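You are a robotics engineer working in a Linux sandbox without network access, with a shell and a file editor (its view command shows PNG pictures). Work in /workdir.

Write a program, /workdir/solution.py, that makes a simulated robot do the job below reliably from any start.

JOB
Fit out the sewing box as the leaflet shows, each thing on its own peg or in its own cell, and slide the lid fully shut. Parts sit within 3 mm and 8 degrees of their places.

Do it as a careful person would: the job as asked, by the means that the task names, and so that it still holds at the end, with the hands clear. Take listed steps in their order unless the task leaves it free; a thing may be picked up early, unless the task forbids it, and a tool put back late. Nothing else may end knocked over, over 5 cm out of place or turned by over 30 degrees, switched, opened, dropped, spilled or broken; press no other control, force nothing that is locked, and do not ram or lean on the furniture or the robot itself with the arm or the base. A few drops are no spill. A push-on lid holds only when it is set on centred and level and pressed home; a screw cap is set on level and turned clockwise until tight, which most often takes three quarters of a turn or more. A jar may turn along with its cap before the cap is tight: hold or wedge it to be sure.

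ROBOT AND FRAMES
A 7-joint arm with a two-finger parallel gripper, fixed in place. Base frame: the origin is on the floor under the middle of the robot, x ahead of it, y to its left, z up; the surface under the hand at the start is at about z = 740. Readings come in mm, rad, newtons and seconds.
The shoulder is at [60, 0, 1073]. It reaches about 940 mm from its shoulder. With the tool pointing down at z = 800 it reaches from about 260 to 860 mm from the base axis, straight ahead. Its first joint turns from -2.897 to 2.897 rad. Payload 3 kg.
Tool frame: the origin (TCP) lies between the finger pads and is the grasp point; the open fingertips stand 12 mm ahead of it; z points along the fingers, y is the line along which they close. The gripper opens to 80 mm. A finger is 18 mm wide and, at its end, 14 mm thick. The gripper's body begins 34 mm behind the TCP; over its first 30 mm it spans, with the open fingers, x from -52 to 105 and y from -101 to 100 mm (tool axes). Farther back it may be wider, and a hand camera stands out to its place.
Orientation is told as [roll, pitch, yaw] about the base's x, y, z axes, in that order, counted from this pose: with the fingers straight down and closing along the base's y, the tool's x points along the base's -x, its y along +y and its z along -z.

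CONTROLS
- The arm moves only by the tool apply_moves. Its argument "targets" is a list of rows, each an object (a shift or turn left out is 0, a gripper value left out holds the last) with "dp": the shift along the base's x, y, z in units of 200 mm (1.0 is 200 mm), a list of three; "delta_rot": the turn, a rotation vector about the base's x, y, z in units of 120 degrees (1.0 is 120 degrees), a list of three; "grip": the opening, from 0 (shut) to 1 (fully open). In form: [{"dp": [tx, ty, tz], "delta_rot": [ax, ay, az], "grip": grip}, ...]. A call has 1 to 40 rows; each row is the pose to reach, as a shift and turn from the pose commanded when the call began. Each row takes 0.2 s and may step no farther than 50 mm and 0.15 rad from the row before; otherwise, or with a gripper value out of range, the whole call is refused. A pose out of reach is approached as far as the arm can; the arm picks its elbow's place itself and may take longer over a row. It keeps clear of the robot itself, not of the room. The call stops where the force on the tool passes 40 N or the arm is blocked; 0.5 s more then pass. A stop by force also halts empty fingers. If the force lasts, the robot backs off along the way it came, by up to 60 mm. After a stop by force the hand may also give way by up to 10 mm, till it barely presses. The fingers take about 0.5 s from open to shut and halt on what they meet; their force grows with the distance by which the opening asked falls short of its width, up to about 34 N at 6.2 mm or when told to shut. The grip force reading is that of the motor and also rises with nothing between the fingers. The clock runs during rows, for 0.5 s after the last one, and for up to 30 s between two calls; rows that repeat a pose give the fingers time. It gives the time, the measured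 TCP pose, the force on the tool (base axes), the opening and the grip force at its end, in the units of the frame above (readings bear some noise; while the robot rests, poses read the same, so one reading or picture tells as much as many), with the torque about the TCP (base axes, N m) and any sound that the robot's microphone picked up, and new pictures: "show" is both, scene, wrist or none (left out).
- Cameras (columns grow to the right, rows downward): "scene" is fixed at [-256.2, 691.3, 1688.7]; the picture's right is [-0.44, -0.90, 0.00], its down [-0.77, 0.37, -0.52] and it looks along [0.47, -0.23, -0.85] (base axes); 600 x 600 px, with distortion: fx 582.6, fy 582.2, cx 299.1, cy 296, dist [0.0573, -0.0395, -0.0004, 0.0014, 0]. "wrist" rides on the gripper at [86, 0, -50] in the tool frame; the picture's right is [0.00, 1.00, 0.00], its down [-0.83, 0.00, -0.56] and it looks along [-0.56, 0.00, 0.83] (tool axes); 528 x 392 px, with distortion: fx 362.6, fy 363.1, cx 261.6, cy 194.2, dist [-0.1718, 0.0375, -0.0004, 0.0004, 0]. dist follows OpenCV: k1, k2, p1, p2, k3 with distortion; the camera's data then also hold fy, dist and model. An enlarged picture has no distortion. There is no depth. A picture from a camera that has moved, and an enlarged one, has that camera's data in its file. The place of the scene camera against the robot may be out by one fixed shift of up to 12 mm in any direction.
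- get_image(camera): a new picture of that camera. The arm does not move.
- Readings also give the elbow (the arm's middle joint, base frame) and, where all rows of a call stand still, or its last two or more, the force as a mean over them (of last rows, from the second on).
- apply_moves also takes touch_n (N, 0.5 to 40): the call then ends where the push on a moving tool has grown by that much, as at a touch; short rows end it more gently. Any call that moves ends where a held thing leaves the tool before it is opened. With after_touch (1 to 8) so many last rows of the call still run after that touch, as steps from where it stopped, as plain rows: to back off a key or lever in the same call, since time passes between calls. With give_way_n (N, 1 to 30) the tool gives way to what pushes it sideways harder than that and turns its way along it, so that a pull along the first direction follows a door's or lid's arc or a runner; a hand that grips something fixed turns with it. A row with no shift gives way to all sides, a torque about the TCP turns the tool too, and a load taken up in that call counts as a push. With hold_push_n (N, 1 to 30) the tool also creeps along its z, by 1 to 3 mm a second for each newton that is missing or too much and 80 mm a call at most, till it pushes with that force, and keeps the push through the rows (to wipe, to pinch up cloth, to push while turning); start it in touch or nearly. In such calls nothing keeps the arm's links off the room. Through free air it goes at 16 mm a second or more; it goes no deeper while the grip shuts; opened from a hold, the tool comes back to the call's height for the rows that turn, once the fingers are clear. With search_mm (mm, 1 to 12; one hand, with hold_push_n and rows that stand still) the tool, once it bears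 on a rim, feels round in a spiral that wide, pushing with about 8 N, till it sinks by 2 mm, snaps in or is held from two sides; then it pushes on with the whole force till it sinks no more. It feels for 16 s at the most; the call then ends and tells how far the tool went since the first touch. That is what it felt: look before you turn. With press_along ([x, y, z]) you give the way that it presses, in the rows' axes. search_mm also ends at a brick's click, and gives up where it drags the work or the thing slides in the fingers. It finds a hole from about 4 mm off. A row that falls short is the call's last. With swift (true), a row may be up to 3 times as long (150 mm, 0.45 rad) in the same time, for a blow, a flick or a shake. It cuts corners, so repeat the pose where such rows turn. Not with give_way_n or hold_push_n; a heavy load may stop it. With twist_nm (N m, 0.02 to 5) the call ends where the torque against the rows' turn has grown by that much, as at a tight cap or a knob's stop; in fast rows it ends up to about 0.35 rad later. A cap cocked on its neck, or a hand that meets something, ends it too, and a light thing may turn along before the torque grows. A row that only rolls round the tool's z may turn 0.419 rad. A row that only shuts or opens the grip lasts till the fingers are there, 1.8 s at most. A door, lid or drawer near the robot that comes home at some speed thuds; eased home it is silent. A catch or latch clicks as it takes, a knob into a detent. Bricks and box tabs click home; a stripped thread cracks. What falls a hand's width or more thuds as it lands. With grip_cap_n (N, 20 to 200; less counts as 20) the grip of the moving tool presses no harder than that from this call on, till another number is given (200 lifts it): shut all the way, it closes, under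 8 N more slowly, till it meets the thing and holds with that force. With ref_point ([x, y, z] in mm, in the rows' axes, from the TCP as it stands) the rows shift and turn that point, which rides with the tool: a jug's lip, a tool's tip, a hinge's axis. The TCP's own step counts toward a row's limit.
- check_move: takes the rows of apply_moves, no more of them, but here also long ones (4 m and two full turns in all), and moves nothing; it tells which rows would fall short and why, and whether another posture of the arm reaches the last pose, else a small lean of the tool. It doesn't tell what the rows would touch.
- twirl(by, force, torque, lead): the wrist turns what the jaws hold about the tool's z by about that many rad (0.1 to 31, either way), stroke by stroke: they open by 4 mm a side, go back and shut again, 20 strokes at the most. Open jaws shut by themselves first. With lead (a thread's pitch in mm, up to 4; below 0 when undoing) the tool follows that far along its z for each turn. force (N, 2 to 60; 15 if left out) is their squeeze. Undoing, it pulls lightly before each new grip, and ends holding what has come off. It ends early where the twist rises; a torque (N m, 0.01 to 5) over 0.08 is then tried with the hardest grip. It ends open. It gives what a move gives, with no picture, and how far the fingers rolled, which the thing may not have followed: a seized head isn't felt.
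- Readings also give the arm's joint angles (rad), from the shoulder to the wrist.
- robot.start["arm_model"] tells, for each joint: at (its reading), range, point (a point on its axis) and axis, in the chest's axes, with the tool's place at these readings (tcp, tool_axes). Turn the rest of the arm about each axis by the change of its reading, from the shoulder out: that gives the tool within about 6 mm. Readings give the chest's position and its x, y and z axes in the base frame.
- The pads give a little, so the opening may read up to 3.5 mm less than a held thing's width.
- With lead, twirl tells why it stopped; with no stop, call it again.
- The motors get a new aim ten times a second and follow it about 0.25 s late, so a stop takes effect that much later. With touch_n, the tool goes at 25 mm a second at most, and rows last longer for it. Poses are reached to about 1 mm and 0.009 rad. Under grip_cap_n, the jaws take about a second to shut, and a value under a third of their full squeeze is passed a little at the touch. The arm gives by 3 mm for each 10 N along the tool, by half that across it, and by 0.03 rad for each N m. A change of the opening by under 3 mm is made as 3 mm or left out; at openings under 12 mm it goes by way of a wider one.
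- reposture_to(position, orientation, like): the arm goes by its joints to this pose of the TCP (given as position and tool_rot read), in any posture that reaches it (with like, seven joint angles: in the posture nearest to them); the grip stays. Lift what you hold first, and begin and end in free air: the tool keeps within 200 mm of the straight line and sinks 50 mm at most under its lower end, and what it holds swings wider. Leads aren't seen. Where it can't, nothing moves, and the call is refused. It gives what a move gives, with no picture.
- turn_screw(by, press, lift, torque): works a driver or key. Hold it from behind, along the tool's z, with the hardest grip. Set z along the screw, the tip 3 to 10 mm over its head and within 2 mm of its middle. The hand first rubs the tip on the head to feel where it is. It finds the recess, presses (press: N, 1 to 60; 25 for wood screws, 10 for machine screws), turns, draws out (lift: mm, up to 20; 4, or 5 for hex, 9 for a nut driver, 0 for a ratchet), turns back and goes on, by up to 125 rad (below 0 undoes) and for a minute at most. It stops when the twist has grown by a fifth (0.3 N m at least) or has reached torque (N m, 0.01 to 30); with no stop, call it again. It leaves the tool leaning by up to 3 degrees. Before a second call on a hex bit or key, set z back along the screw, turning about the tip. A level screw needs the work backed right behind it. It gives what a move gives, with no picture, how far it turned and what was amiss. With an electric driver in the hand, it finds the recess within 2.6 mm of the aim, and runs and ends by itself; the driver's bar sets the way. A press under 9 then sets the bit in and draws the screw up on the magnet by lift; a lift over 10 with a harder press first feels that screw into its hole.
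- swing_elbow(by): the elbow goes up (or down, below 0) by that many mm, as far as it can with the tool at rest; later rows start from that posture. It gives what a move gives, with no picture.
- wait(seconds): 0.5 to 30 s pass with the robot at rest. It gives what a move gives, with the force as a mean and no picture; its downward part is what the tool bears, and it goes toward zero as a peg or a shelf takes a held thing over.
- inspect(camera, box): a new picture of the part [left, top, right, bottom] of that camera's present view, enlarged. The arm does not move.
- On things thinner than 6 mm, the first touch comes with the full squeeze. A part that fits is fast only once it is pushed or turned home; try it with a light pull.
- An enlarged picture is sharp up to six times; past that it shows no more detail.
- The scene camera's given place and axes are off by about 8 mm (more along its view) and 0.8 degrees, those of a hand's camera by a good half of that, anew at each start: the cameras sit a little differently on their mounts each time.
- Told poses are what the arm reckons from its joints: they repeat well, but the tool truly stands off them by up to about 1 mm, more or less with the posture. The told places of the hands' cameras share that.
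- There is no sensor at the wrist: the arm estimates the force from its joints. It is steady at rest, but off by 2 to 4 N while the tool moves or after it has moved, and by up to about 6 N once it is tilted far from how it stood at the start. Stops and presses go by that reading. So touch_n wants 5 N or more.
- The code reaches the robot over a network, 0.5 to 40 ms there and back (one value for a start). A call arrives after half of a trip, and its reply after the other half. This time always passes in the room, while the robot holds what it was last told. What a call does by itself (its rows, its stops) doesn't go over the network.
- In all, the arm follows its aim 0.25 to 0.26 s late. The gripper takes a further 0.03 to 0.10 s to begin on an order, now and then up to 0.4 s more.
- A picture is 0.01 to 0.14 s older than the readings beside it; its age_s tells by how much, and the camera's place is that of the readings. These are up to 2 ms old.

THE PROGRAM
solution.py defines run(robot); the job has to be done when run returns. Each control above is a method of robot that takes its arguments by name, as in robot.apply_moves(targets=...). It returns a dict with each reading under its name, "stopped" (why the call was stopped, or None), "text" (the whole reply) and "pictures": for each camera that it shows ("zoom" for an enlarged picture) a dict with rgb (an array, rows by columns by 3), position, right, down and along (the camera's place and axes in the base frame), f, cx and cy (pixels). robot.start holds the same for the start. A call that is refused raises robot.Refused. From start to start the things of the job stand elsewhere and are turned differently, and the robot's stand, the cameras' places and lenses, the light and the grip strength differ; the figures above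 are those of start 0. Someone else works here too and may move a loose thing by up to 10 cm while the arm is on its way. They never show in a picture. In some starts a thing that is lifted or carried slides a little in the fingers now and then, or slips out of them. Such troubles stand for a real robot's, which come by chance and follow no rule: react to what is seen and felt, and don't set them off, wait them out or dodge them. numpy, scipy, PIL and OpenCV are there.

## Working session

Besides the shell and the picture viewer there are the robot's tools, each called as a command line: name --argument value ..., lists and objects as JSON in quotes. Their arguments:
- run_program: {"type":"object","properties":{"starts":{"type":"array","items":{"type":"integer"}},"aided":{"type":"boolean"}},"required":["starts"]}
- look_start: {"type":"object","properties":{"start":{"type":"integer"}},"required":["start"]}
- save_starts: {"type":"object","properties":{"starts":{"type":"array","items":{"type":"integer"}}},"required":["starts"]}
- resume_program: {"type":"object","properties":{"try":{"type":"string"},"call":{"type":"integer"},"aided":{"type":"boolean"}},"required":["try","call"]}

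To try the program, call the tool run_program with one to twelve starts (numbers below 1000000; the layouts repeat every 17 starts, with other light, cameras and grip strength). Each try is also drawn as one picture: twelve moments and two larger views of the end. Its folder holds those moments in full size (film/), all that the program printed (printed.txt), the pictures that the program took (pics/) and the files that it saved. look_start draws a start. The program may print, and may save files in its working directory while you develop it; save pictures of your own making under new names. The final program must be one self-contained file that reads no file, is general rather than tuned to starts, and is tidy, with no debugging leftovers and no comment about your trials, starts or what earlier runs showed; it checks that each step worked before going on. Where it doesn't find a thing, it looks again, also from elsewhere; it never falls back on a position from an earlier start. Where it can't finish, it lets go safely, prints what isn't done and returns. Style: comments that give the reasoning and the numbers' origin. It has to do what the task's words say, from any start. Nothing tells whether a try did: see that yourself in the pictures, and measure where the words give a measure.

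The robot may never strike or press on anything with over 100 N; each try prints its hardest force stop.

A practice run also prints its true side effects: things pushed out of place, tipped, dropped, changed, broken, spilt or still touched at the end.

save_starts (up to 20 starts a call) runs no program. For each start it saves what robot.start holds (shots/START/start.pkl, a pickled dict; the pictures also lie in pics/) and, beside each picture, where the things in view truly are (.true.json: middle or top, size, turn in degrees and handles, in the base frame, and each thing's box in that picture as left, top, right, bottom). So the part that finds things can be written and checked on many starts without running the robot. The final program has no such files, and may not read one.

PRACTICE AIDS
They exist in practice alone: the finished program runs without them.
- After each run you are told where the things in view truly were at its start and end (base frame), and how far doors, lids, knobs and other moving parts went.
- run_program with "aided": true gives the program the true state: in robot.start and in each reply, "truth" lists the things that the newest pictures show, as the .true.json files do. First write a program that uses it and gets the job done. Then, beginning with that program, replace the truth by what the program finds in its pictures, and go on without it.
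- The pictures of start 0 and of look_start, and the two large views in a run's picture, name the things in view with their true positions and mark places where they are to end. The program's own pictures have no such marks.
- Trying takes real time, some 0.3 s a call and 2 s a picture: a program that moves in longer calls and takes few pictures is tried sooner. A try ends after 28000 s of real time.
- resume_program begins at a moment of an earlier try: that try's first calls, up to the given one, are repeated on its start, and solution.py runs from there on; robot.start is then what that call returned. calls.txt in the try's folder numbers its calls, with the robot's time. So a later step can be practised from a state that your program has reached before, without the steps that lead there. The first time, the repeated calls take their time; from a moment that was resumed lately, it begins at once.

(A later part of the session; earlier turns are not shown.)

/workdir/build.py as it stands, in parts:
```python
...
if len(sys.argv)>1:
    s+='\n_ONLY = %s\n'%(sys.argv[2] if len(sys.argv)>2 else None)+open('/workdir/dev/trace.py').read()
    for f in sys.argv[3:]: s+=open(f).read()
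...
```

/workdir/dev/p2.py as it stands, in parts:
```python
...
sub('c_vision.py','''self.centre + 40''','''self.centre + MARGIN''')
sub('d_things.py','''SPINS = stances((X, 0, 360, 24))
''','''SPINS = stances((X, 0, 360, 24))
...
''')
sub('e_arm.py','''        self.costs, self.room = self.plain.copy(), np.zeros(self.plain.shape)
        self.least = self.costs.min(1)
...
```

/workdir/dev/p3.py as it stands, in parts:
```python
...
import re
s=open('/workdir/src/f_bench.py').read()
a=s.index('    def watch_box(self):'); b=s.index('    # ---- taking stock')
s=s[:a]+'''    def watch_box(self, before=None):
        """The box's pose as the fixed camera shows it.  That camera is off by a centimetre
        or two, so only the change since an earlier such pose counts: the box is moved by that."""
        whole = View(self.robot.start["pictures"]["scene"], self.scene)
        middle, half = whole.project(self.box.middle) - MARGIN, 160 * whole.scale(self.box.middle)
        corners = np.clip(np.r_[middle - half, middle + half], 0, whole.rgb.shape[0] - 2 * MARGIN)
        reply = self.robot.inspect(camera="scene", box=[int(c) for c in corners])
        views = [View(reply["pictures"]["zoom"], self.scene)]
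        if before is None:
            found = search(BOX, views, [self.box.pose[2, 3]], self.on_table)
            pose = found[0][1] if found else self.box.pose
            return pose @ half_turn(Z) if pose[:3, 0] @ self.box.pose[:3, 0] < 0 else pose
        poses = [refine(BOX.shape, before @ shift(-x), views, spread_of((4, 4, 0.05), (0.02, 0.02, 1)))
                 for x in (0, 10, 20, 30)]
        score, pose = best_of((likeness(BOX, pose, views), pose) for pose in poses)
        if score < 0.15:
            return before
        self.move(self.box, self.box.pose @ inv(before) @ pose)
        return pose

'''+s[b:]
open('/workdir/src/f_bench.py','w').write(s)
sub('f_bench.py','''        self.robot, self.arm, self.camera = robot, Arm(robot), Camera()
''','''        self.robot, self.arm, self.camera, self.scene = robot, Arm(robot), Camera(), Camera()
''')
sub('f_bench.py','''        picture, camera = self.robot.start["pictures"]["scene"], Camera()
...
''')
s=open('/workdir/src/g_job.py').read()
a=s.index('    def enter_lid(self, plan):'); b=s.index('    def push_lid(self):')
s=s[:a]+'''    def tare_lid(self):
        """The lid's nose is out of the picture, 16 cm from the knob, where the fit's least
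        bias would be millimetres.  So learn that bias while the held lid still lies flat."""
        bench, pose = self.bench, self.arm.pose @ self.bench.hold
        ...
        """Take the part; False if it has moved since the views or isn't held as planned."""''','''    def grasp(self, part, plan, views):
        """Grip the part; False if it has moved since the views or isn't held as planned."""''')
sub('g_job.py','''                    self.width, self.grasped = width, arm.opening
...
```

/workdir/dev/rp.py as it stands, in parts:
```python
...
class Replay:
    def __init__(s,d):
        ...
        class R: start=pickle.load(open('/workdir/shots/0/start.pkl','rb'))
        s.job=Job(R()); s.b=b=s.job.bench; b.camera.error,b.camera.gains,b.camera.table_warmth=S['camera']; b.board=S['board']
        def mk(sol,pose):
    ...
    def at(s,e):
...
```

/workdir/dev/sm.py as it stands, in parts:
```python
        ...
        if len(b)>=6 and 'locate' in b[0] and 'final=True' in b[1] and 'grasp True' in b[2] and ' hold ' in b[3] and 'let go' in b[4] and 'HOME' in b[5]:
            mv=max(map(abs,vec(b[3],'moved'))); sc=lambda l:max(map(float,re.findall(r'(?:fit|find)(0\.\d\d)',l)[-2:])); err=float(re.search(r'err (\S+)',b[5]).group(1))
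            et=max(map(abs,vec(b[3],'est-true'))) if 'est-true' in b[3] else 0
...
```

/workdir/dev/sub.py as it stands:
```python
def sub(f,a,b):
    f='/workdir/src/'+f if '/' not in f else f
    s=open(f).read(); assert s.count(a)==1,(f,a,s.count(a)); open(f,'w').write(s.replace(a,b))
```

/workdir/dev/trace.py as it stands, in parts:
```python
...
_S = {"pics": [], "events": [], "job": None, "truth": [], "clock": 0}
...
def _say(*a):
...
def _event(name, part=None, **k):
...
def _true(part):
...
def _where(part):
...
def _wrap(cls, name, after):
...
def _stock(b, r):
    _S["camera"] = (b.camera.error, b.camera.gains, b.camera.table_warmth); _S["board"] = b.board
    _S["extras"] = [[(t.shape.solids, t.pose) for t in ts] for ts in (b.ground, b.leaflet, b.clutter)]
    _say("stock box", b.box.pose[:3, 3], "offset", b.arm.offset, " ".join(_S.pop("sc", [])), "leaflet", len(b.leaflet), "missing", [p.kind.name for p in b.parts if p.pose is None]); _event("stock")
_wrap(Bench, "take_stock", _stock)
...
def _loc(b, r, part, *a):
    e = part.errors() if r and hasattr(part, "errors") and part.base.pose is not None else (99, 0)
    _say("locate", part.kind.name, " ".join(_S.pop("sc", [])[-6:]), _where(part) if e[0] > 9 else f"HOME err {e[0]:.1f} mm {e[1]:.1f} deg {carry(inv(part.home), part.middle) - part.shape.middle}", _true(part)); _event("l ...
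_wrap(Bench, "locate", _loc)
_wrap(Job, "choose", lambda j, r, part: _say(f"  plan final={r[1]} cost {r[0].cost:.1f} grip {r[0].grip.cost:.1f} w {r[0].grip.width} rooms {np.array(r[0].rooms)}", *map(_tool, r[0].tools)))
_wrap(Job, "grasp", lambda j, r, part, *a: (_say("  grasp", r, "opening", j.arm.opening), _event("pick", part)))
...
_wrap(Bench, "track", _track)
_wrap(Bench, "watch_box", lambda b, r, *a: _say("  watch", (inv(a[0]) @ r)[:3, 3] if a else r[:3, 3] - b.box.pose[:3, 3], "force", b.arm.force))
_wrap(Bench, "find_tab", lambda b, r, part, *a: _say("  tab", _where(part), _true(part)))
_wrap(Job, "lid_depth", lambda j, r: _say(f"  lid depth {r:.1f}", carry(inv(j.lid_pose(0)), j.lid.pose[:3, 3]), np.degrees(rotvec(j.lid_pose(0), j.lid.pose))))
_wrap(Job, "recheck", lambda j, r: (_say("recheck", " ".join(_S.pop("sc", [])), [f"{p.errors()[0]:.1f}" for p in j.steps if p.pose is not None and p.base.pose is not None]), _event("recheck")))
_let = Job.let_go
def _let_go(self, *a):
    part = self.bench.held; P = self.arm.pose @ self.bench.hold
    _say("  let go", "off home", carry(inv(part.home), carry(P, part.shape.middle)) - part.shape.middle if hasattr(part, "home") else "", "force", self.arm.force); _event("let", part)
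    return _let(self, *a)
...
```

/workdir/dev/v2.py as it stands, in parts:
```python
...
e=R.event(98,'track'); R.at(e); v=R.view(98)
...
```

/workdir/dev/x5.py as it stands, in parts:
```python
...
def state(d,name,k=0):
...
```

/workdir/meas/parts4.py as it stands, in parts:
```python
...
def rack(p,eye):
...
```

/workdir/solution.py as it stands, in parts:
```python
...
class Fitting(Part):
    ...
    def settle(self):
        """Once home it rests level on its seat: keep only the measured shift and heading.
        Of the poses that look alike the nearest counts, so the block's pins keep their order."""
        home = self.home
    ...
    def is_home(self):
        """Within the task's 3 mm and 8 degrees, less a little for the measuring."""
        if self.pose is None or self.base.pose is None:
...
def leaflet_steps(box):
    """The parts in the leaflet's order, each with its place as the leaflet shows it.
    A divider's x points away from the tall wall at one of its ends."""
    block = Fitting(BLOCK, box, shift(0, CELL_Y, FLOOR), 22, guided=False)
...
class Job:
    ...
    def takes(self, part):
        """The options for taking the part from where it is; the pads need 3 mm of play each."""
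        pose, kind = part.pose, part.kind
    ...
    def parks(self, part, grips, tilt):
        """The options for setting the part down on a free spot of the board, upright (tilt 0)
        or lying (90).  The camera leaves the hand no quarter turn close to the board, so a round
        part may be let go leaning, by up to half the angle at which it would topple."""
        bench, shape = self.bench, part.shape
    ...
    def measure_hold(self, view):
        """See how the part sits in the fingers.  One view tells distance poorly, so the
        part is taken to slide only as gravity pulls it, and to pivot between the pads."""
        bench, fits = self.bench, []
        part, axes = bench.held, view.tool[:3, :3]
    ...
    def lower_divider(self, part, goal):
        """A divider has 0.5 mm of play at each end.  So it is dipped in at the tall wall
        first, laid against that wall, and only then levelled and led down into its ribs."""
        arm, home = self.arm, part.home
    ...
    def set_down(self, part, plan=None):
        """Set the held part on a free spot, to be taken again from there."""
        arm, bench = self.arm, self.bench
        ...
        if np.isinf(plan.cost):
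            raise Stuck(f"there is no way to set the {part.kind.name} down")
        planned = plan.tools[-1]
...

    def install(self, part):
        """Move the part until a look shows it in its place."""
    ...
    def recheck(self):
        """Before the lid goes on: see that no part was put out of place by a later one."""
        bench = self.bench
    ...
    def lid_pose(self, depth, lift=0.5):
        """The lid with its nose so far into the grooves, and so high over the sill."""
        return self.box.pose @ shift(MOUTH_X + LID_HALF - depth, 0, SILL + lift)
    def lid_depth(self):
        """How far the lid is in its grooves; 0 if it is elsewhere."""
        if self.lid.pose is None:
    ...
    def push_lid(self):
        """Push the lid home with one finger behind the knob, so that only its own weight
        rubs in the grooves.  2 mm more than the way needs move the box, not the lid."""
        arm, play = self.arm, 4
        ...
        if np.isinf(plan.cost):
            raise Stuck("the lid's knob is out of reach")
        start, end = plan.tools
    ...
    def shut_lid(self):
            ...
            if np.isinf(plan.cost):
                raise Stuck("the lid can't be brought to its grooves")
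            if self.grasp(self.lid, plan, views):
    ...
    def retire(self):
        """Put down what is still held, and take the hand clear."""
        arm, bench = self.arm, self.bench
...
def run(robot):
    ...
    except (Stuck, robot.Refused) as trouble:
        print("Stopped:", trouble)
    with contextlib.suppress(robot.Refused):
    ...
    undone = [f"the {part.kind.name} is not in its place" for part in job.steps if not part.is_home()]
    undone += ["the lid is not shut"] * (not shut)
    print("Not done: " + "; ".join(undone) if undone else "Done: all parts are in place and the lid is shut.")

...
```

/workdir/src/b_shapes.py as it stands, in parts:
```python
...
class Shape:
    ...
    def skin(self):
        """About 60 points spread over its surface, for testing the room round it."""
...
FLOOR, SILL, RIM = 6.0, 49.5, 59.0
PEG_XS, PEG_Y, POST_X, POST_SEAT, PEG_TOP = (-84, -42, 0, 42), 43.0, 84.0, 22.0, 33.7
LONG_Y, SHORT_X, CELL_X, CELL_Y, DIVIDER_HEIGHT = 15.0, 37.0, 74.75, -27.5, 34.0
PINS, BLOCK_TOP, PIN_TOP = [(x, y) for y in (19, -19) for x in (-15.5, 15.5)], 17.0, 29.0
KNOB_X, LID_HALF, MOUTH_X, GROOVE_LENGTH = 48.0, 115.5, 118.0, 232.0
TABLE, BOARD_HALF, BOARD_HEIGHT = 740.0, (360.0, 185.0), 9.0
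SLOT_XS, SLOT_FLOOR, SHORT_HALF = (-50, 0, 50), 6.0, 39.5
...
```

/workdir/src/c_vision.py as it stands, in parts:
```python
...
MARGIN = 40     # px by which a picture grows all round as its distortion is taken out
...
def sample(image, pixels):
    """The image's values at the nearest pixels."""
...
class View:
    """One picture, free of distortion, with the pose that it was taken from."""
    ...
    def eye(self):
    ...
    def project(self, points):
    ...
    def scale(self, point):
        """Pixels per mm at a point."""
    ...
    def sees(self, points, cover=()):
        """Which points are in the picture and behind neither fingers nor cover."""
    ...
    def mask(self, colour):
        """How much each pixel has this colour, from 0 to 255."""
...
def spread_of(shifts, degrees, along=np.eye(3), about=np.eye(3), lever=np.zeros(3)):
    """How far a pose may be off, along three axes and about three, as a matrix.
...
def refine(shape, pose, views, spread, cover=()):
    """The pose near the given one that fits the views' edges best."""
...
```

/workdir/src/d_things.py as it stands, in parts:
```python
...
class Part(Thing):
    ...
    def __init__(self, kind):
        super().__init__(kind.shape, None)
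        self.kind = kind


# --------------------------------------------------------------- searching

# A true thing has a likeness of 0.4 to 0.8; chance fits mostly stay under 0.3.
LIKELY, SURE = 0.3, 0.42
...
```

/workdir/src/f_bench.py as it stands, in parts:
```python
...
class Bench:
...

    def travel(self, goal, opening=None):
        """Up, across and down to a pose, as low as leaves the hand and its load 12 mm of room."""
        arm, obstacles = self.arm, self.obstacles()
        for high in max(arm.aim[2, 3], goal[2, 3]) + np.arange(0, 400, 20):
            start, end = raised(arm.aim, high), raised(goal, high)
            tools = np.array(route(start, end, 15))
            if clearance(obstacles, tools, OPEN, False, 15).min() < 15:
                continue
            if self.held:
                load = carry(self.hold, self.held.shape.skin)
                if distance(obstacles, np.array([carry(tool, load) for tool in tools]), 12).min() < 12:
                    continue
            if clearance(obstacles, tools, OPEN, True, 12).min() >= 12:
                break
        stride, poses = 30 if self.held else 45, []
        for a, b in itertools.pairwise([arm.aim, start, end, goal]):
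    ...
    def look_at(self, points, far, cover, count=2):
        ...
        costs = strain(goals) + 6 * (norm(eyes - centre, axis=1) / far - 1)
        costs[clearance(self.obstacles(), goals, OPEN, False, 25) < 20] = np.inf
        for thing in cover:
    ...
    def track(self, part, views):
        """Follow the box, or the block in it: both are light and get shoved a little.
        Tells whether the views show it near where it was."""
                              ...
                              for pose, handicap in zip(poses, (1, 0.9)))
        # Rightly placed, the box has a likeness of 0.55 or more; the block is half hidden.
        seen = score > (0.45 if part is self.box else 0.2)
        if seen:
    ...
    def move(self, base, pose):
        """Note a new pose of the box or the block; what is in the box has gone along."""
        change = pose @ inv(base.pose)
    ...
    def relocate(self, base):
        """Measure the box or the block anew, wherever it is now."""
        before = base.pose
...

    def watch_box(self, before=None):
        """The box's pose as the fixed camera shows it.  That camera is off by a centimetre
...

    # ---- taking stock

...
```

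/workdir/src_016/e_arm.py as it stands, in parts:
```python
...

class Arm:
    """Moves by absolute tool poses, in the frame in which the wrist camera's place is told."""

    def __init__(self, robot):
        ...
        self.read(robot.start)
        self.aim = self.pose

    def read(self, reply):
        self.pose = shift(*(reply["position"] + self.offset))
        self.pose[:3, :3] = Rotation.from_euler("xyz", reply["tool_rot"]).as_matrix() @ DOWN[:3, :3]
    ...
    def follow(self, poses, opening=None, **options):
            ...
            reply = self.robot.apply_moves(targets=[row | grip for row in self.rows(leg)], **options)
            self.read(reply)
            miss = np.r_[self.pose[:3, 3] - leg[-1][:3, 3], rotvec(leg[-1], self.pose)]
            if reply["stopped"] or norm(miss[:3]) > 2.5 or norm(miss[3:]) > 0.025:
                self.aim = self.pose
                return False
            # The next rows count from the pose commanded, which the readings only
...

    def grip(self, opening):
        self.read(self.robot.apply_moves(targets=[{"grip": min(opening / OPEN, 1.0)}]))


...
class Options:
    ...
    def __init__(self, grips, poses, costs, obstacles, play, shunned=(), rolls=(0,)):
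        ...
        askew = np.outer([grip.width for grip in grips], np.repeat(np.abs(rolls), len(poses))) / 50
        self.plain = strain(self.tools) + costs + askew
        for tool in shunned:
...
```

```bash
cd /workdir && cat > dev/ed1.py <<'EOF'
from sub import sub
import re
# ---------------- arm
sub('e_arm.py','''class Arm:
    """Moves by''','''class Dropped(Exception):
    """The held thing has left the fingers."""


class Arm:
    """Moves by''')
sub('e_arm.py','''        self.aim = self.pose

    def read(''','''        self.aim = self.pose
        self.load = 0.0     # the opening read as the held thing was gripped; 0 with empty fingers

    def read(''')
sub('e_arm.py','''            self.read(reply)
            miss =''','''            self.read(reply)
            if self.load and self.opening < max(0.8, self.load / 2):
                self.aim = self.pose
                raise Dropped
            miss =''')
sub('e_arm.py','''    def grip(self, opening):
        self.read(''','''    def grip(self, opening):
        self.load = 0.0
        self.read(''')
# ---------------- bench
sub('f_bench.py','''    def travel(self, goal, opening=None):
        """Up, across and down to a pose, as low as leaves the hand and its load 12 mm of room."""
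        arm, obstacles = self.arm, self.obstacles()
        for high in max(arm.aim[2, 3], goal[2, 3]) + np.arange(0, 400, 20):
            start, end = raised(arm.aim, high), raised(goal, high)
            tools = np.array(route(start, end, 15))
            if clearance(obstacles, tools, OPEN, False, 15).min() < 15:
                continue
            if self.held:
                load = carry(self.hold, self.held.shape.skin)
                if distance(obstacles, np.array([carry(tool, load) for tool in tools]), 12).min() < 12:
                    continue
            if clearance(obstacles, tools, OPEN, True, 12).min() >= 12:
                break
''','''    def has_room(self, tools, mm, fine=False):
        """At which tool poses the open hand and its load have so much room."""
        obstacles = self.obstacles()
        room = clearance(obstacles, tools, OPEN, fine, mm)
        if self.held:
            load = np.array([carry(tool @ self.hold, self.held.shape.skin) for tool in tools])
            room = np.minimum(room, distance(obstacles, load, mm).min(1))
        return room >= mm

    def travel(self, goal, opening=None):
        """Up, across and down to a pose, as low as leaves 12 mm of room."""
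        arm = self.arm
        for high in max(arm.aim[2, 3], goal[2, 3]) + np.arange(0, 400, 20):
            start, end = raised(arm.aim, high), raised(goal, high)
            tools = np.array(route(start, end, 15))
            if self.has_room(tools, 12).all() and self.has_room(tools, 12, fine=True).all():
                break
''')
sub('f_bench.py','''costs[clearance(self.obstacles(), goals, OPEN, False, 25) < 20] = np.inf''','''costs[~self.has_room(goals, 20)] = np.inf''')
s=open('/workdir/src/f_bench.py').read()
a=s.index('    def watch_box('); b=s.index('    # ---- taking stock')
s=s[:a]+'''    def watch_box(self):
        """An enlarged view of the box from the fixed camera."""
        whole = View(self.robot.start["pictures"]["scene"], self.scene)
        middle, half = whole.project(self.box.middle) - MARGIN, 190 * whole.scale(self.box.middle)
        corners = np.clip(np.r_[middle - half, middle + half], 0, whole.rgb.shape[0] - 2 * MARGIN)
        reply = self.robot.inspect(camera="scene", box=[int(c) for c in corners])
        return View(reply["pictures"]["zoom"], self.scene)

    def box_shift(self, before):
        """How far the box has gone since an earlier watch, by matching its wood and what is in it.
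        The fixed camera is off by a centimetre or two, but that doesn't change."""
        after = self.watch_box()
        points = carry(self.box.pose, grid(np.arange(-135, 136, 4), np.arange(-92, 93, 4), [DIVIDER_HEIGHT]))
        tones = sample(before.tones, before.project(points))
        warm = np.maximum.reduce([before.mask(colour) for colour in ("brown", "wood", "red", "yellow")])
        keep = sample(cv2.dilate(warm, np.ones((5, 5))), before.project(points)) > 128

        def unlike(way):
            moved = sample(after.tones, after.project(points[keep] + way))
            return np.minimum(norm(moved - tones[keep], axis=1), 3).sum()

        rough = min(grid(*[np.arange(-100, 101, 4)] * 2, [0]), key=unlike)
        way = min(rough + grid(*[np.arange(-3, 4)] * 2, [0]), key=unlike)
        return norm(way) if unlike(way) < 0.8 * unlike(np.zeros(3)) else 0.0

'''+s[b:]
open('/workdir/src/f_bench.py','w').write(s)
sub('f_bench.py','''        # Rightly placed, the box has a likeness of 0.55 or more; the block is half hidden.
        seen = score > (0.45 if part is self.box else 0.2)''','''        # Rightly placed, the box has a likeness of about 0.6; the block is half hidden.
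        seen = score > (SURE if part is self.box else 0.2)''')
sub('f_bench.py','''"""Follow the box, or the block in it: both are light and get shoved a little.''','''"""Follow the box, the block or the holder: they are light and get shoved a little.''')
sub('f_bench.py','''"""Note a new pose of the box or the block; what''','''"""Note a new pose of a base; what''')
sub('f_bench.py','''"""Measure the box or the block anew, wherever it is now."""''','''"""Measure a base anew, wherever it is now."""''')
EOF
cd dev && python3 ed1.py && cd .. && cat > src/g_job.py <<'EOF'
# --------------------------------------------------------------------- job

class Place:
    """A seat on the last of some bases: the box, the block in the box, or the holder.

    Where the fingers don't fit beside a part, it is let go up to drop mm above
    its seat; guided tells that a peg or groove then leads it down.
    """

    def __init__(self, bases, seat, drop=0, guided=True):
        self.bases, self.seat, self.drop, self.guided = bases, seat, drop, guided

    @property
    def pose(self):
        return self.bases[-1].pose @ self.seat


class Fitting(Part):
    """A part that has a place of its own."""

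    def __init__(self, kind, *place):
        super().__init__(kind)
        self.place = Place(*place)

    @property
    def home(self):
        return self.place.pose

    def errors(self):
        """How far it is from its place: mm and degrees, infinite if that isn't known."""
        if self.pose is None or self.place.bases[-1].pose is None:
            return np.inf, np.inf
        home, poses = self.home, [self.pose @ same for same in self.kind.alike]
        if self.kind.is_round:
            degrees = min(angle(pose[:3, 2], home[:3, 2]) for pose in poses)
        else:
            degrees = np.degrees(min(norm(rotvec(home, pose)) for pose in poses))
        return norm(self.middle - carry(home, self.shape.middle)), degrees

    def is_home(self):
        """Within the task's 3 mm and 8 degrees, less a little for the measuring."""
        mm, degrees = self.errors()
        return mm < 2.5 and degrees < 7

    def settle(self):
        """Once home it rests level on its seat: keep only the measured shift and heading.
        Of the poses that look alike the nearest counts, so the block's pins keep their order."""
        home = self.home
        off = min((inv(home) @ self.pose @ same for same in self.kind.alike), key=lambda p: -np.trace(p))
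        self.pose = home @ shift(*off[:2, 3]) @ turn(Z, heading(off[:3, 0]))


def leaflet_steps(box):
    """The parts in the leaflet's order, each with its place as the leaflet shows it.
    A divider's x points away from the tall wall at one of its ends."""
    block = Fitting(BLOCK, [box], shift(0, CELL_Y, FLOOR), 22, False)
    return [
        Fitting(LONG, [box], shift(0, LONG_Y, FLOOR)),
        *(Fitting(SHORT, [box], shift(x, CELL_Y, FLOOR) @ turn(Z, 90)) for x in (-SHORT_X, SHORT_X)),
        *(Fitting(reel, [box], shift(x, PEG_Y, FLOOR), 23.5) for reel, x in zip(REELS, PEG_XS)),
        Fitting(THIMBLE, [box], shift(POST_X, PEG_Y, POST_SEAT), 10),
        block,
        *(Fitting(BOBBIN, [box, block], shift(*pin, BLOCK_TOP), 9.5) for pin in PINS),
        Fitting(TAPE, [box], shift(CELL_X, CELL_Y, FLOOR), 22, False),
        Fitting(CUSHION, [box], shift(-CELL_X, CELL_Y, FLOOR), 30, False),
    ]


class Job:
    def __init__(self, robot):
        self.box, self.lid, self.rack = Part(BOX), Part(LID), Part(RACK)
        self.steps = leaflet_steps(self.box)
        self.bench = Bench(robot, self.box, self.lid, [self.rack, *self.steps])
        self.arm = self.bench.arm
        self.width = 0.0            # of the held part between the pads
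        self.bias = np.eye(4)       # by which the picture misplaces the held part
        self.failed = []            # tool poses at which taking the present part has failed
        self.parked = set()         # the parts that have been set on a free spot
        self.lid_lift = 1.4         # of the lid's nose over the sill: the mouth is 6 mm high, the lid 3

    # ---- planning

    def takes(self, part):
        """The options for taking the part from where it is; the pads need 3 mm of play each."""
        pose, kind = part.pose, part.kind
        if len(kind.alike) >= len(SPINS) and abs(pose[2, 2]) < 0.998:
            # Spin a leaning round thing in thought so that one of the grips closes level.
            pose = pose @ turn(Z, heading(pose[2, :2]))
        # The pads need not stand square to a small lying thing: closing, they swing it round.
        swings = np.array([0, -15, 15] if part.can_roll and part.shape.radius < 20 else [0])
        poses = [nudge(pose, np.r_[0, 0, 0, 0, 0, np.radians(swing)], part.middle) @ same
                 for swing in swings for same in kind.alike]
        costs, rolls = np.repeat(abs(swings) / 3, len(kind.alike)), (0,) if kind is LID else (0, -8, 8, -16, 16)
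        return Options(kind.grips, poses, costs, self.bench.obstacles(part), 6, self.failed, rolls)

    def gives(self, part, place, grips, count):
        """The options for letting the part go at count heights over a seat; the pads open by 2 mm each."""
        drops = np.r_[np.linspace(0, place.drop, count if place.drop else 1), place.drop + np.r_[0.7, 1.5, 3]]
        poses = [shift(z=drop + 0.3) @ place.pose @ same for drop in drops for same in part.kind.alike]
        costs = drops * (0.15 if place.guided else 0.5) + 6 * np.maximum(drops - place.drop, 0)
        return Options(grips, poses, np.repeat(costs, len(part.kind.alike)), self.bench.obstacles(part), 4)

    def parks(self, part, grips, tilt):
        """The options for setting the part down on a free spot of the board, upright (tilt 0)
        or lying (90).  The camera leaves the hand no quarter turn close to the board, so a round
        part may be let go leaning, by up to half the angle at which it would topple."""
        bench, shape = self.bench, part.shape
        spots = carry(bench.board, grid(np.arange(-330, 331, 15), np.arange(-150, 151, 15), [BOARD_HEIGHT]))
        awkward = abs(norm((spots - SHOULDER)[:, :2], axis=1) - 540) / 12
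        rests = [(turn(X, -tilt), 0)] + [(turn(X, tilt), 6)] * bool(tilt)
        if part.kind.is_round:
            leans = np.arange(0, heading([shape.middle[2], shape.solids[:, 3].max()]) / 2 + 1, 15)
            rests = [(turn(Y, side * (tilt + lean)), lean / 10) for lean in leans for side in (-1, 1)]
        poses, costs = [], []
        for (rest, cost), spun in itertools.product(rests, SPINS):
            rest = part.kind.grounded(rest)
            rest = spun @ shift(*-carry(rest, shape.middle)[:2]) @ rest
            if not poses or not part.kind.is_round:
                points = spots[:, None] + carry(rest, shape.skin[:14])
                room = distance(bench.things(part), points, 70).min(1)
                inward = (BOARD_HALF - abs(carry(inv(bench.board), points)[..., :2])).min((1, 2))
                scores = np.where((room > 6) & (inward > 5), room + np.minimum(inward, 50) - awkward, -np.inf)
            poses.append(shift(*spots[scores.argmax()] + 0.3 * Z) @ rest)
            costs.append(cost if np.isfinite(scores.max()) else np.inf)
        return Options(grips, poses, costs, bench.obstacles(part), 8)

    def slots(self, part):
        """The places in which a divider may stand on end in the holder's free slots."""
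        on_end = shift(z=SLOT_FLOOR + part.shape.solids[:, 3].max()) @ turn(Z, 90) @ turn(Y, 90)
        others = self.bench.known(part, self.rack)
        return [Place([self.rack], shift(x) @ on_end @ shift(z=-DIVIDER_HEIGHT / 2) @ twin)
                for x in SLOT_XS for twin in (np.eye(4), *part.kind.twins)
                if self.rack.pose is not None and distance(others, carry(self.rack.pose, [(x, 0, 20)]), 8) == 8]

    def plan_aside(self, part, takes):
        """A plan to stand the part on a free spot, and the place if it needs one for that.
        Upside down, or lying in a tight spot, it may have to be laid down first.  A flat divider
        offers only its long edges, and held so it can only be stood on end, in the holder."""
        grips = part.kind.grips
        upright, lying = (Plan(takes, self.parks(part, grips, tilt)) for tilt in (0, 90))
        choices = [(upright.cost, upright, None), (lying.cost + (100 if part in self.parked else 12), lying, None)]
        if np.isinf(upright.cost) and part.kind in (LONG, SHORT):
            for slot in self.slots(part):
                plan = Plan(takes, self.gives(part, slot, grips, 1))
                choices.append((plan.cost, plan, slot))
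        return min(choices, key=lambda choice: choice[0])[1:]

    def choose(self, part):
        """A plan for the part's next move, and the place where that ends (None for a free spot)."""
        takes, gives = self.takes(part), self.gives(part, part.place, part.kind.grips, 9)
        direct, ideal = Plan(takes, gives), Plan(gives)
        # Setting it down on the way is a second move, worth it only for a much better plan.
        if direct.cost > ideal.cost + 9:
            aside, place = self.plan_aside(part, takes)
            if aside.cost + ideal.cost < direct.cost:
                return aside, place
        return direct, part.place

    # ---- handling

    def grasp(self, part, plan, views):
        """Grip the part; False if it has moved since the views or isn't held as planned."""
        arm, bench, width = self.arm, self.bench, plan.grip.width
        relative = inv(part.pose) @ plan.tools[0]
        opening = width + 6 + 2 * np.clip(plan.rooms[0] - 3, 0, 4)
        if bench.travel(shift(z=50) @ plan.tools[0], opening):
            view, cover = bench.snap(), bench.cover(part)
            pose = refine(part.shape, part.pose, [view] + views, spread_of(0.5, 15 / part.shape.radius), cover)
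            in_sight = view.sees(carry(pose, part.kind.core), cover).mean() > 0.5
            if in_sight and likeness(part.kind, pose, [view], cover) < 0.2:
                return False
            tool = pose @ relative
            arm.go(shift(z=45) @ tool)
            if arm.feel(tool) or norm(arm.pose[:3, 3] - tool[:3, 3]) < 1.5:
                arm.grip(0)
                # The pads give, so the opening reads up to 3.5 mm under the width.
                if max(1, width - 4.5) < arm.opening < width + 2:
                    planned = inv(plan.grip.pose)
                    bench.held, bench.hold = part, inv(arm.pose) @ tool @ planned
                    bench.hold[1, 3] = planned[1, 3]        # the pads have centred it
                    self.width, self.bias, arm.load = width, np.eye(4), arm.opening
                    return True
                arm.grip(opening)
            arm.rise(50)
        self.failed.append(plan.tools[0])
        return False

    def let_go(self, opening):
        bench = self.bench
        bench.held.pose, bench.held = self.arm.pose @ bench.hold, None
        self.arm.grip(opening)
        self.arm.rise(50)

    @contextlib.contextmanager
    def carrying(self):
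        """A part that slips out on the way is looked for under where the hand then was."""
        try:
            yield
        except Dropped:
            self.let_go(0)

    def transfer(self, part, views, plan, place):
        if self.grasp(part, plan, views):
            with self.carrying():
                self.arm.rise(45)
                if place:
                    self.set_in(part, place, plan.tools[-1])
                else:
                    self.set_down(part, plan)

    def measure_hold(self, view):
        """See how the part sits in the fingers.  One view tells distance poorly, so the
        part is taken to slide only as gravity pulls it, and to pivot between the pads.
        The greater changes are tried while there is doubt, and have to fit clearly better."""
        bench, fits = self.bench, []
        part, axes, pads = bench.held, view.tool[:3, :3], carry(view.tool, (0, 0, TIP - 5))
        along, sag = np.c_[np.cross(axes[:, 1], Z), axes[:, 1], Z], 2 if part is self.lid else 0.5
        for mm, pivot, handicap in ((0.6, 0, 1), (4, 0, 0.8), *((2, p, 0.7) for p in (-8, 8, -16, 16, -24, 24))):
            if pivot and best_of(fits)[0] > SURE:
                break
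            start = nudge(part.pose @ self.bias, np.r_[0, 0, 0, np.radians(pivot) * axes[:, 1]], pads)
            degrees = mm * min(1.7, 120 / part.shape.radius)
            spread = spread_of((0.3, 0.3, mm), (sag, degrees, 0.5), along, axes, part.middle - pads)
            pose = refine(part.shape, start, [view], spread)
            fits.append((handicap * likeness(part.kind, pose, [view]), pose @ inv(self.bias)))
        score, pose = best_of(fits)
        if score > 0.15:
            part.pose, bench.hold = pose, inv(view.tool) @ pose
        return score

    def carry_to(self, tool):
        """Take the held part there and measure it in the fingers; gives the view."""
        self.bench.travel(tool)
        view = self.bench.snap()
        self.measure_hold(view)
        return view

    def aim_at(self, part, place, tool):
        """Hold the part over its place until one picture from there has measured both.
        Gives the plan for letting it go, or None."""
        bench, doubtful = self.bench, list(place.bases)
        for _ in range(4):
            foot = carry(tool @ bench.hold, part.shape.skin)[:, 2].min()
            view = self.carry_to(shift(z=self.box.pose[2, 3] + RIM + 13 - foot) @ tool)
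            lost = [base for base in place.bases if not bench.track(base, [view]) and base in doubtful]
            for base in lost:
                doubtful.remove(base)
                bench.relocate(base)
            gives = self.gives(part, place, [Grip(inv(bench.hold), self.width)], 30)
            gives.prefer(tool)
            plan = Plan(gives)
            if np.isinf(plan.cost):
                break
            tool = plan.tools[0]
            if not lost and norm((tool - view.tool)[:2, 3]) < 10 and norm(rotvec(view.tool, tool)) < 0.3:
                return plan
        return None

    def lower_divider(self, part, goal):
        """A divider has 0.5 mm of play at each end.  So it is dipped in at the tall wall
        first, laid against that wall, and only then levelled and led down into its ribs."""
        arm, home = self.arm, part.home
        end, dip = part.shape.solids[:, 0].min(), 2 * (part.kind is LONG)
        way = []
        for x, z, degrees in ((2, 60, dip), (2, 40, dip), (-1, 40, dip), (-1, 37, dip / 3), (-0.5, 30, 0)):
            change = shift(end + x, 0, z) @ turn(Y, -degrees) @ shift(-end)
            way += route(way[-1] if way else arm.aim, home @ change @ inv(home) @ goal, 2.5 if z < 60 else 10)
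        # The bevels need some push to guide it; it is down when it meets the floor.
        if arm.follow(way, touch_n=12):
            arm.feel(shift(z=-2) @ goal, touch=12)
        return arm.pose[2, 3] < goal[2, 3] + 8

    def set_in(self, part, place, tool):
        """Aim the held part by a picture and lower it by feel.  If it strikes something twice,
        it is tried a little to each side; a divider has no room for that."""
        arm, in_grooves = self.arm, part.kind in (LONG, SHORT) and place is part.place
        for aside in [(0, 0)] * 2 + [(0, 1.2), (0, -1.2), (1.2, 0), (-1.2, 0)] * (not in_grooves):
            plan = self.aim_at(part, place, tool)
            if plan is None:
                break
            tool = plan.tools[0]
            goal = shift(*aside) @ tool
            arm.go(raised(goal, arm.aim[2, 3]))
            if (self.lower_divider(part, goal) if in_grooves
                    else arm.feel(goal, 25) or arm.pose[2, 3] < goal[2, 3] + 1.5):
                self.let_go(self.width + 4 + 2 * np.clip(plan.rooms[0] - 3, 0, 3))
                part.pose = place.pose
                return
        self.set_down(part)

    def set_down(self, part, plan=None):
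        """Set the held part on a free spot, to be taken again from there."""
        arm, bench = self.arm, self.bench
        for tilt in (0, 90):
            if plan is None or np.isinf(plan.cost):
                plan = Plan(self.parks(part, [Grip(inv(bench.hold), self.width)], tilt))
        if np.isinf(plan.cost):
            raise Stuck(f"there is no way to set the {part.kind.name} down")
        planned = plan.tools[-1]
        goal = planned @ inv(plan.grip.pose)
        self.carry_to(shift(z=25 + part.shape.radius / 3) @ planned)
        # Of the poses that look alike, take the one that turns the hand least.
        tool = min((goal @ same @ inv(bench.hold) for same in part.kind.alike),
                   key=lambda pose: norm(rotvec(planned, pose)))
        arm.feel(raised(tool, arm.aim[2, 3]), 0)
        arm.feel(shift(z=-0.8) @ tool)
        self.let_go(self.width + 12)
        self.parked.add(part)

    def drag(self, part, way):
        """Move a part along under the shut fingertips, which press 2.5 mm (about 8 N) onto its top.
        A rolling part goes half as far as they do.  False if the hand has no room."""
        arm, bench = self.arm, self.bench
        top = np.r_[part.middle[:2], carry(part.pose, part.shape.edges[:, :3])[:, 2].max() - 2.5]
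        shares, closings = ((-0.5, 1.5), (90, 270)) if part.can_roll else ((0, 1), range(0, 360, 15))
        tips = [pinch(top, heading(way) + closing, 0, 0, 0) for closing in closings]
        plan = Plan(*(Options(tips, [shift(*share * way)], 0, bench.obstacles(part), 0) for share in shares))
        if np.isinf(plan.cost):
            return False
        start, end = plan.tools
        if bench.travel(shift(z=35) @ start, 0) and arm.feel(shift(z=4) @ start):
            arm.follow(route(arm.aim, start, 1) + route(start, end, 2) + [end] * 2)
            part.pose = shift(*way) @ part.pose
        arm.rise(50)
        return True

    def roll_apart(self, part, wanted):
        """Roll a lying part a little if the wanted one can then be taken; tells whether it did."""
        bench, pose, middle = self.bench, part.pose, part.middle
        for way in np.outer((20, -20), unit(np.cross(pose[:3, 2], Z))):
            part.pose = shift(*way) @ pose
            # It has to stay clear of other things, and on the same side of the board's edge.
            level = np.ptp(distance(bench.ground, np.array([middle + way / 2, middle + 1.5 * way]), 30)) < 1
            free = level and distance(bench.things(part), carry(part.pose, part.shape.skin), 3).min() > 2
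            helps = free and np.isfinite(self.choose(wanted)[0].cost)
            part.pose = pose
            if helps and self.drag(part, way):
                return True
        return False

    def make_room(self, part):
        """Free a part that the hand can't get at, by moving it or a loose neighbour; False if none can be."""
        def gap(other):
            return distance([part], carry(other.pose, other.shape.skin), 100).min()

        bench = self.bench
        loose = [other for other in bench.known(part) if other in self.steps and not other.is_home()]
        if part.can_roll and self.roll_apart(part, part):
            return True
        for other in sorted(loose, key=gap):
            if gap(other) < 60 and (views := bench.locate(other)):
                plan, place = self.plan_aside(other, self.takes(other))
                if np.isfinite(plan.cost):
                    self.transfer(other, views, plan, place)
                elif not (other.can_roll and self.roll_apart(other, part)):
                    continue
                bench.locate(other)
                return True
        return False

    def is_seated(self, part, views):
        """Whether the views show the part down on its seat; if so, its pose is measured.  It is half
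        hidden there, so a fit that keeps it on the seat counts unless a free one is clearly better."""
        bench, cover, before = self.bench, self.bench.cover(part), part.pose
        mm, starts = (0.6, [(0, 0)]) if part.place.guided else (2.5, [(0, 0), (5, 0), (-5, 0), (0, 5), (0, -5)])
        spread = spread_of((mm, mm, 0.4), (0.3, 0.3, mm))
        poses = [refine(part.shape, part.home @ shift(*start), views, spread, cover) for start in starts]
        score, part.pose = best_of((likeness(part.kind, pose, views, cover), pose) for pose in poses)
        # An empty seat gives a likeness under 0.1.
        if score > 0.17:
            rivals = [bench.fit(part, views)] + (bench.find(part, views, part.middle, 25) if score < 0.6 else [])
            if score > 0.8 * best_of(rivals)[0]:
                return True
        part.pose = before
        return False

    def look_in_box(self, points, far, cover, count, bases):
        """Views into the box, with the bases measured anew in them."""
        views = self.bench.look_at(points, far, cover, count)
        for base in bases:
            if not self.bench.track(base, views):
                self.bench.relocate(base)
        return views

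    def install(self, part):
        """Move the part until a look shows it in its place; False if that doesn't come about."""
        bench, self.failed = self.bench, []
        for _ in range(12):
            if part.errors()[0] < 12:
                views = bench.look_at_part(part)
                bench.follow_bases(part.place.bases, views)
                if self.is_seated(part, views):
                    if part.is_home():
                        return True
                    # The block has its pins to be taken by again; the others are flat on top.
                    if part.kind in (TAPE, CUSHION) and self.drag(part, (part.home - part.pose)[:3, 3] * (1, 1, 0)):
                        continue
            views = bench.locate(part)
            if not views:
                return False
            if part.is_home():
                part.settle()
                return True
            # Where the tape's tab doesn't show, it will on a free spot.
            hidden = part.kind is TAPE and not bench.find_tab(part, views) and part not in self.parked
            plan, place = self.plan_aside(part, self.takes(part)) if hidden else self.choose(part)
            if np.isfinite(plan.cost):
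                self.transfer(part, views, plan, place)
            elif not self.make_room(part):
                return False
        return False

    def recheck(self):
        """Before the lid goes on: see that no part was put out of place by a later one."""
        bench = self.bench
        views = bench.look_at(carry(self.box.pose, [(0, 0, FLOOR)]), 220, bench.cover(), 3)
        bench.follow_bases([self.box], views)
        for part in self.steps:
            good = part.is_home() and self.is_seated(part, views) and part.is_home()
            if not good and part.place.bases[-1].pose is not None:
                self.install(part)

    # ---- the lid

    def lid_pose(self, depth, lift=0.5):
        """The lid with its nose so far into the grooves, and so high over the sill."""
        return self.box.pose @ shift(MOUTH_X + LID_HALF - depth, 0, SILL + lift)

    def lid_depth(self):
        """How far the lid is in its grooves; 0 if it is elsewhere."""
        start = self.lid_pose(0)
        x, y, z = carry(inv(start) @ self.lid.pose, (KNOB_X, 0, 0))
        return KNOB_X - x if np.hypot(y, z) < 4 and norm(rotvec(start, self.lid.pose)) < 0.1 else 0

    def lid_at(self, depth):
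        return Options(LID.grips, [self.lid_pose(depth)], 0, self.bench.obstacles(self.lid), 6)

    def tare_lid(self):
        """The lid's nose is out of the picture, 16 cm from the knob, where the fit's least
        bias would be millimetres.  So learn that bias while the held lid still lies flat."""
        bench, pose = self.bench, self.arm.pose @ self.bench.hold
        flat = shift(*pose[:2, 3], self.box.pose[2, 3]) @ turn(Z, heading(pose[:3, 0]))
        if abs(pose[2, 3] - flat[2, 3]) < 2.5 and norm(rotvec(pose, flat)) < 0.03:
            pose = flat
        view = bench.snap()
        self.measure_hold(view)
        self.bias = inv(pose) @ self.lid.pose
        bench.hold = inv(view.tool) @ pose

    def draw_lid_out(self):
        """If the held lid's nose is in the grooves, pull it out lengthwise: lifting would lift the box."""
        arm, pose = self.arm, self.arm.pose @ self.bench.hold
        x, y, z = carry(inv(self.lid_pose(0)) @ pose, (-LID_HALF, 0, 0))
        if x < 8 - LID_HALF and abs(y) < 12 and -25 < z < 7 and angle(pose[:3, 0], self.box.pose[:3, 0]) < 25:
            arm.follow(route(arm.aim, shift(*(12 - LID_HALF - x) * pose[:3, 0]) @ arm.aim, 4), touch_n=20)

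    def enter_lid(self, watch):
        """Lead the held lid half way into its grooves; False if it doesn't go in.  If its nose misses,
        the light box is shoved along without a force that could be felt, so the fixed camera watches."""
        arm, bench, lift = self.arm, self.bench, self.lid_lift
        self.carry_to(self.lid_pose(-20, 25) @ inv(bench.hold))
        if bench.box_shift(watch) > 3:
            return False
        tool = self.lid_pose(-10, lift) @ inv(bench.hold)
        arm.go(raised(tool, arm.aim[2, 3]))
        arm.feel(tool)
        # The hand's own small error of angle tells at the nose too: make up for it.
        nose = carry(bench.hold, (-LID_HALF, 0, 0))
        amends, watch = shift(*carry(tool, nose) - carry(arm.pose, nose)), bench.watch_box()
        # The mouth narrows from 6 mm to 4, so the nose is lowered once it is in.
        for stage in ([(-8, lift), (4, lift), (16, lift - 0.9)], [(40, lift - 0.9)]):
            tools = [arm.aim] + [amends @ self.lid_pose(*step) @ inv(bench.hold) for step in stage]
            arm.follow([pose for a, b in itertools.pairwise(tools) for pose in route(a, b, 2)], touch_n=15)
            self.lid.pose = arm.pose @ bench.hold
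            depth = self.lid_depth() - bench.box_shift(watch)
            if depth < min(stage[-1][0] - 5, 25):
                # Stuck at once, it was under the sill; stuck later, it was against the grooves' lips.
                self.lid_lift += 1.5 if depth < 2.5 else -1.5
                return False
        arm.follow(route(arm.aim, self.lid_pose(130) @ inv(bench.hold), 5), touch_n=20)
        return True

    def push_lid(self):
        """Push the lid home with one finger behind the knob, so that only its own weight
        rubs in the grooves.  3 mm more than the way needs move the box, not the lid."""
        arm, play = self.arm, 4
        plan = Plan(self.takes(self.lid), self.lid_at(GROOVE_LENGTH + play + 3))
        if np.isinf(plan.cost):
            raise Stuck("the lid's knob is out of reach")
        start, end = plan.tools
        self.bench.travel(shift(z=25) @ start, plan.grip.width + 2 * play)
        if arm.feel(start):
            arm.feel(end, 20, 20)
            arm.go(shift(*play * self.box.pose[:3, 0]) @ arm.aim, 2)
            self.lid.pose = self.lid_pose(GROOVE_LENGTH)
        arm.rise(50)

    def fetch_lid(self, views):
        """Bring the lid into its grooves.  If it leans on something, or doesn't go in, lay it flat for a new try."""
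        bench, lid, watch = self.bench, self.lid, None
        if lid.middle[2] < self.box.pose[2, 3] + 18:
            bench.relocate(self.box)
            watch = bench.watch_box()
        ends = self.takes(lid), self.lid_at(-20), self.lid_at(130)
        plan = Plan(*ends)
        if watch is None or np.isinf(plan.cost):
            parks, watch = self.parks(lid, LID.grips, 0), None
            plan = Plan(*ends, parks) if np.isfinite(plan.cost) else Plan(ends[0], parks)
        if np.isinf(plan.cost):
            raise Stuck("the lid can't be brought to its grooves")
        if self.grasp(lid, plan, views):
            with self.carrying():
                if watch:
                    self.tare_lid()
                    self.arm.rise(45)
                    if self.enter_lid(watch):
                        self.let_go(self.width + 12)
                        return
                self.draw_lid_out()
                self.arm.rise(45)
                self.set_down(lid, None if watch else plan)

    def shut_lid(self):
        """Move the lid until a look shows it shut; False if that doesn't come about."""
        self.failed = []
        for _ in range(14):
            views = self.bench.locate(self.lid)
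            if not views:
                return False
            depth = self.lid_depth()
            if depth > GROOVE_LENGTH - 1.2:
                return True
            if depth > 0:
                self.push_lid()
            else:
                self.fetch_lid(views)
        return False

    # ---- the whole

    def work(self):
        """Do all steps; tells whether the lid is shut.  It stays off while a part is seen to be astray."""
        self.bench.take_stock()
        for part in self.steps:
            if all(base is self.box or base.is_home() for base in part.place.bases):
                self.install(part)
        self.recheck()
        return not any(6 < part.errors()[0] < np.inf for part in self.steps) and self.shut_lid()

    def retire(self):
        """Put down what is still held, and take the hand clear."""
        arm, bench = self.arm, self.bench
        with self.carrying():
            if bench.held:
                with contextlib.suppress(Stuck):
                    self.set_down(bench.held)
            if bench.held:
                arm.feel(shift(z=TABLE - arm.aim[2, 3]) @ arm.aim)
                self.let_go(OPEN)
        arm.go(raised(arm.aim, TABLE + 220))


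def run(robot):
    job, shut = Job(robot), False
    try:
        shut = job.work()
    except (Stuck, robot.Refused) as trouble:
        print("Stopped:", trouble)
    with contextlib.suppress(robot.Refused):
        job.retire()
    undone = [f"the {part.kind.name} is not seen in its place" for part in job.steps if not part.is_home()]
    undone += ["the lid is not shut"] * (not shut)
    print("Not done: " + "; ".join(undone) if undone else "Done: all parts are in place and the lid is shut.")
EOF
cat > dev/ed2.py <<'EOF'
from sub import sub
s=open('/workdir/src/g_job.py').read()
a=s.index('    def look_in_box('); b=s.index('    def install(')
open('/workdir/src/g_job.py','w').write(s[:a]+s[b:])
sub('f_bench.py','''    def watch_box(self):''','''    def follow_bases(self, bases, views):
        for base in bases:
            if not self.track(base, views):
                self.relocate(base)

    def watch_box(self):''')
sub('d_things.py','''        super().__init__(kind.shape, None)
        self.kind = kind
''','''        super().__init__(kind.shape, None)
        self.kind = kind

    @property
    def can_roll(self):
        return self.kind.is_round and abs(self.pose[2, 2]) < 0.25
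''')
sub('/workdir/dev/trace.py','hasattr(part, "errors") and part.base.pose is not None','hasattr(part, "errors")')
sub('/workdir/dev/trace.py','plan final={r[1]}','plan final={r[1] is part.place}{"" if r[1] in (None, part.place) else " SLOT"}')
sub('/workdir/dev/trace.py','''_wrap(Bench, "watch_box", lambda b, r, *a: _say("  watch", (inv(a[0]) @ r)[:3, 3] if a else r[:3, 3] - b.box.pose[:3, 3], "force", b.arm.force))''',
'''_wrap(Bench, "box_shift", lambda b, r, *a: _say(f"  watch [{r:.1f}] force", b.arm.force))
_wrap(Job, "drag", lambda j, r, part, way: _say("  drag", r, part.kind.name, way))
_wrap(Job, "make_room", lambda j, r, part: _say("  make_room", r))
def _seat(j, r, part, views):
    sc = " ".join(_S.pop("sc", [])[-3:]); e = part.errors()
    if len(views) < 3 or not r or not part.is_home(): _say("seat" if len(views) < 3 else "reseat", part.kind.name, sc, f"s{likeness(part.kind, part.pose, views, j.bench.cover(part)):.2f}", "HOME" if r else "NOT", f"err {e[0]:.1f} mm {e[1]:.1f} deg {carry(inv(part.home), part.middle) - part.shape.middle}", _true(part))
    _event("seat", part)
_wrap(Job, "is_seated", _seat)''')
sub('/workdir/dev/trace.py','''_say("  tab", _where(part)''','''_say("  tab", r, _where(part)''')
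sub('/workdir/dev/trace.py','''for p in j.steps if p.pose is not None and p.base.pose is not None]''','''for p in j.steps]''')
sub('/workdir/dev/trace.py','''_say("  let go", "off home"''','''_say("  let go" if a[0] else "  DROPPED", "off home"''')
sub('/workdir/dev/trace.py','''b.camera.table_warmth); _S["board"]''','''b.camera.table_warmth); _S["clarity"] = b.camera.clarity; _S["board"]''')
sub('/workdir/dev/trace.py','''"leaflet", len(b.leaflet)''','''f"clarity {b.camera.clarity:.2f}", "leaflet", len(b.leaflet)''')
sub('/workdir/dev/rp.py',"b.board=S['board']","b.board=S['board']; b.camera.clarity=S.get('clarity',0.7 if 'start8' in d else 1.0)")
sub('/workdir/dev/sm.py',"(?:fit|find)(0","(?:fit|find| s)(0")
EOF
cd dev && python3 ed2.py && cd .. && python3 build.py dev && awk 'length>120{print FILENAME": "FNR}' src/*.py
cat > dev/x13.py <<'EOF'
from x5 import *
def show(j,p,txt):
    t=time.time(); pl,f=j.choose(p); print(txt,'home' if f is p.place else 'slot' if f else 'park',f'{pl.cost:.1f} gcost {pl.grip.cost:.1f} w {pl.grip.width}',np.array(pl.rooms),[round(angle(T[:3,2],-Z)) for T in pl.tools],f'{time.time()-t:.1f}s'); return pl,f
R,b,j,p=state('016_start6','thimble'); show(j,p,'thimble')
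R,b,j,p=state('016_start16','purple reel'); show(j,p,'purple')
j.drag=lambda part,way:(print('drag',part.kind.name,way),True)[1]
print(j.roll_apart(p,p)); o=j.steps[4]; print(j.roll_apart(o,o))
R=Replay('016_start1'); b=R.b; j=R.job; R.at(R.ev[0])
for k,tilt in ((1,90),(0,90),(0,-90)):
    p=j.steps[k]; keep=p.pose
    pk=j.parks(p,[Grip(np.eye(4),5)],0); P=pk.tools[0,3]; p.pose=shift(*P[:3,3]-0.3*Z)@turn(Z,45)@p.kind.grounded(turn(X,tilt))
    for stage in range(4):
        pl,f=show(j,p,f'{p.kind.name} {tilt} stage {stage}')
        if np.isinf(pl.cost) or f is p.place: break
        p.pose=pl.tools[-1]@inv(pl.grip.pose); j.parked.add(p); print('    ->',p.pose[2,:3])
    p.pose=keep; j.parked=set()
EOF
cd dev && OMP_NUM_THREADS=1 timeout 500 python3 x13.py
```

```text
2288 linesTraceback (most recent call last):
  File "/workdir/dev/x13.py", line 4, in <module>
    R,b,j,p=state('016_start6','thimble'); show(j,p,'thimble')
                                           ~~~~^^^^^^^^^^^^^^^
  File "/workdir/dev/x13.py", line 3, in show
    t=time.time(); pl,f=j.choose(p); print(txt,'home' if f is p.place else 'slot' if f else 'park',f'{pl.cost:.1f} gcost {pl.grip.cost:.1f} w {pl.grip.width}',np.array(pl.rooms),[round(angle(T[:3,2],-Z)) for T in pl.tools],f'{time.time()-t:.1f}s'); return pl,f
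                        ~~~~~~~~^^^
  File "<string>", line 1772, in choose
  File "<string>", line 1716, in takes
  File "<string>", line 1242, in __init__
ValueError: operands could not be broadcast together with shapes (234,360) (72,) 
```

```bash
cd /workdir/dev && python3 - <<'EOF'
from sub import sub
sub('e_arm.py','self.plain = strain(self.tools) + costs + askew','self.plain = strain(self.tools) + np.resize(costs, askew.shape[1]) + askew')
EOF
OMP_NUM_THREADS=1 timeout 500 python3 x13.py
```

```text
thimble park 17.4 gcost 7.2 w 16.5 [3.42 4.89] [10, 15] 2.5s
purple home inf gcost 4.9 w 25.9 [0. 0.] [135, 45] 0.5s
drag purple reel [ 14.82 -13.43   0.  ]
True
drag orange reel [-14.06  14.22  -0.  ]
True
short divider 90 stage 0 slot 28.3 gcost 8.0 w 34.0 [0.9  3.51] [50, 40] 2.9s
    -> [-1. -0.  0.]
short divider 90 stage 1 park 8.9 gcost 1.5 w 5 [10.    9.04] [45, 45] 3.1s
    -> [0. 0. 1.]
short divider 90 stage 2 home 0.0 gcost 0.0 w 5 [10. 10.] [0, 0] 0.0s
long divider 90 stage 0 park 16.2 gcost 8.0 w 34.0 [5.9 6.2] [20, 20] 3.3s
    -> [0. 1. 0.]
long divider 90 stage 1 park 14.9 gcost 8.0 w 34.0 [6.2 6.2] [0, 0] 2.9s
    -> [0. 1. 0.]
long divider 90 stage 2 park 14.9 gcost 8.0 w 34.0 [6.2 6.2] [0, 0] 2.1s
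    -> [0. 1. 0.]
long divider 90 stage 3 park 14.9 gcost 8.0 w 34.0 [6.2 6.2] [0, 0] 2.0s
    -> [0. 1. 0.]
long divider -90 stage 0 park 9.1 gcost 6.0 w 13.5 [3.46 6.3 ] [15, 15] 2.1s
    -> [-0. -1.  0.]
long divider -90 stage 1 slot 23.0 gcost 8.0 w 34.0 [ 1.2 10. ] [45, 45] 2.3s
    -> [-1. -0.  0.]
long divider -90 stage 2 park 10.2 gcost 0.0 w 5 [10. 10.] [47, 45] 2.1s
    -> [0. 0. 1.]
long divider -90 stage 3 home 0.5 gcost 0.0 w 5 [10.   6.1] [0, 0] 0.0s
```

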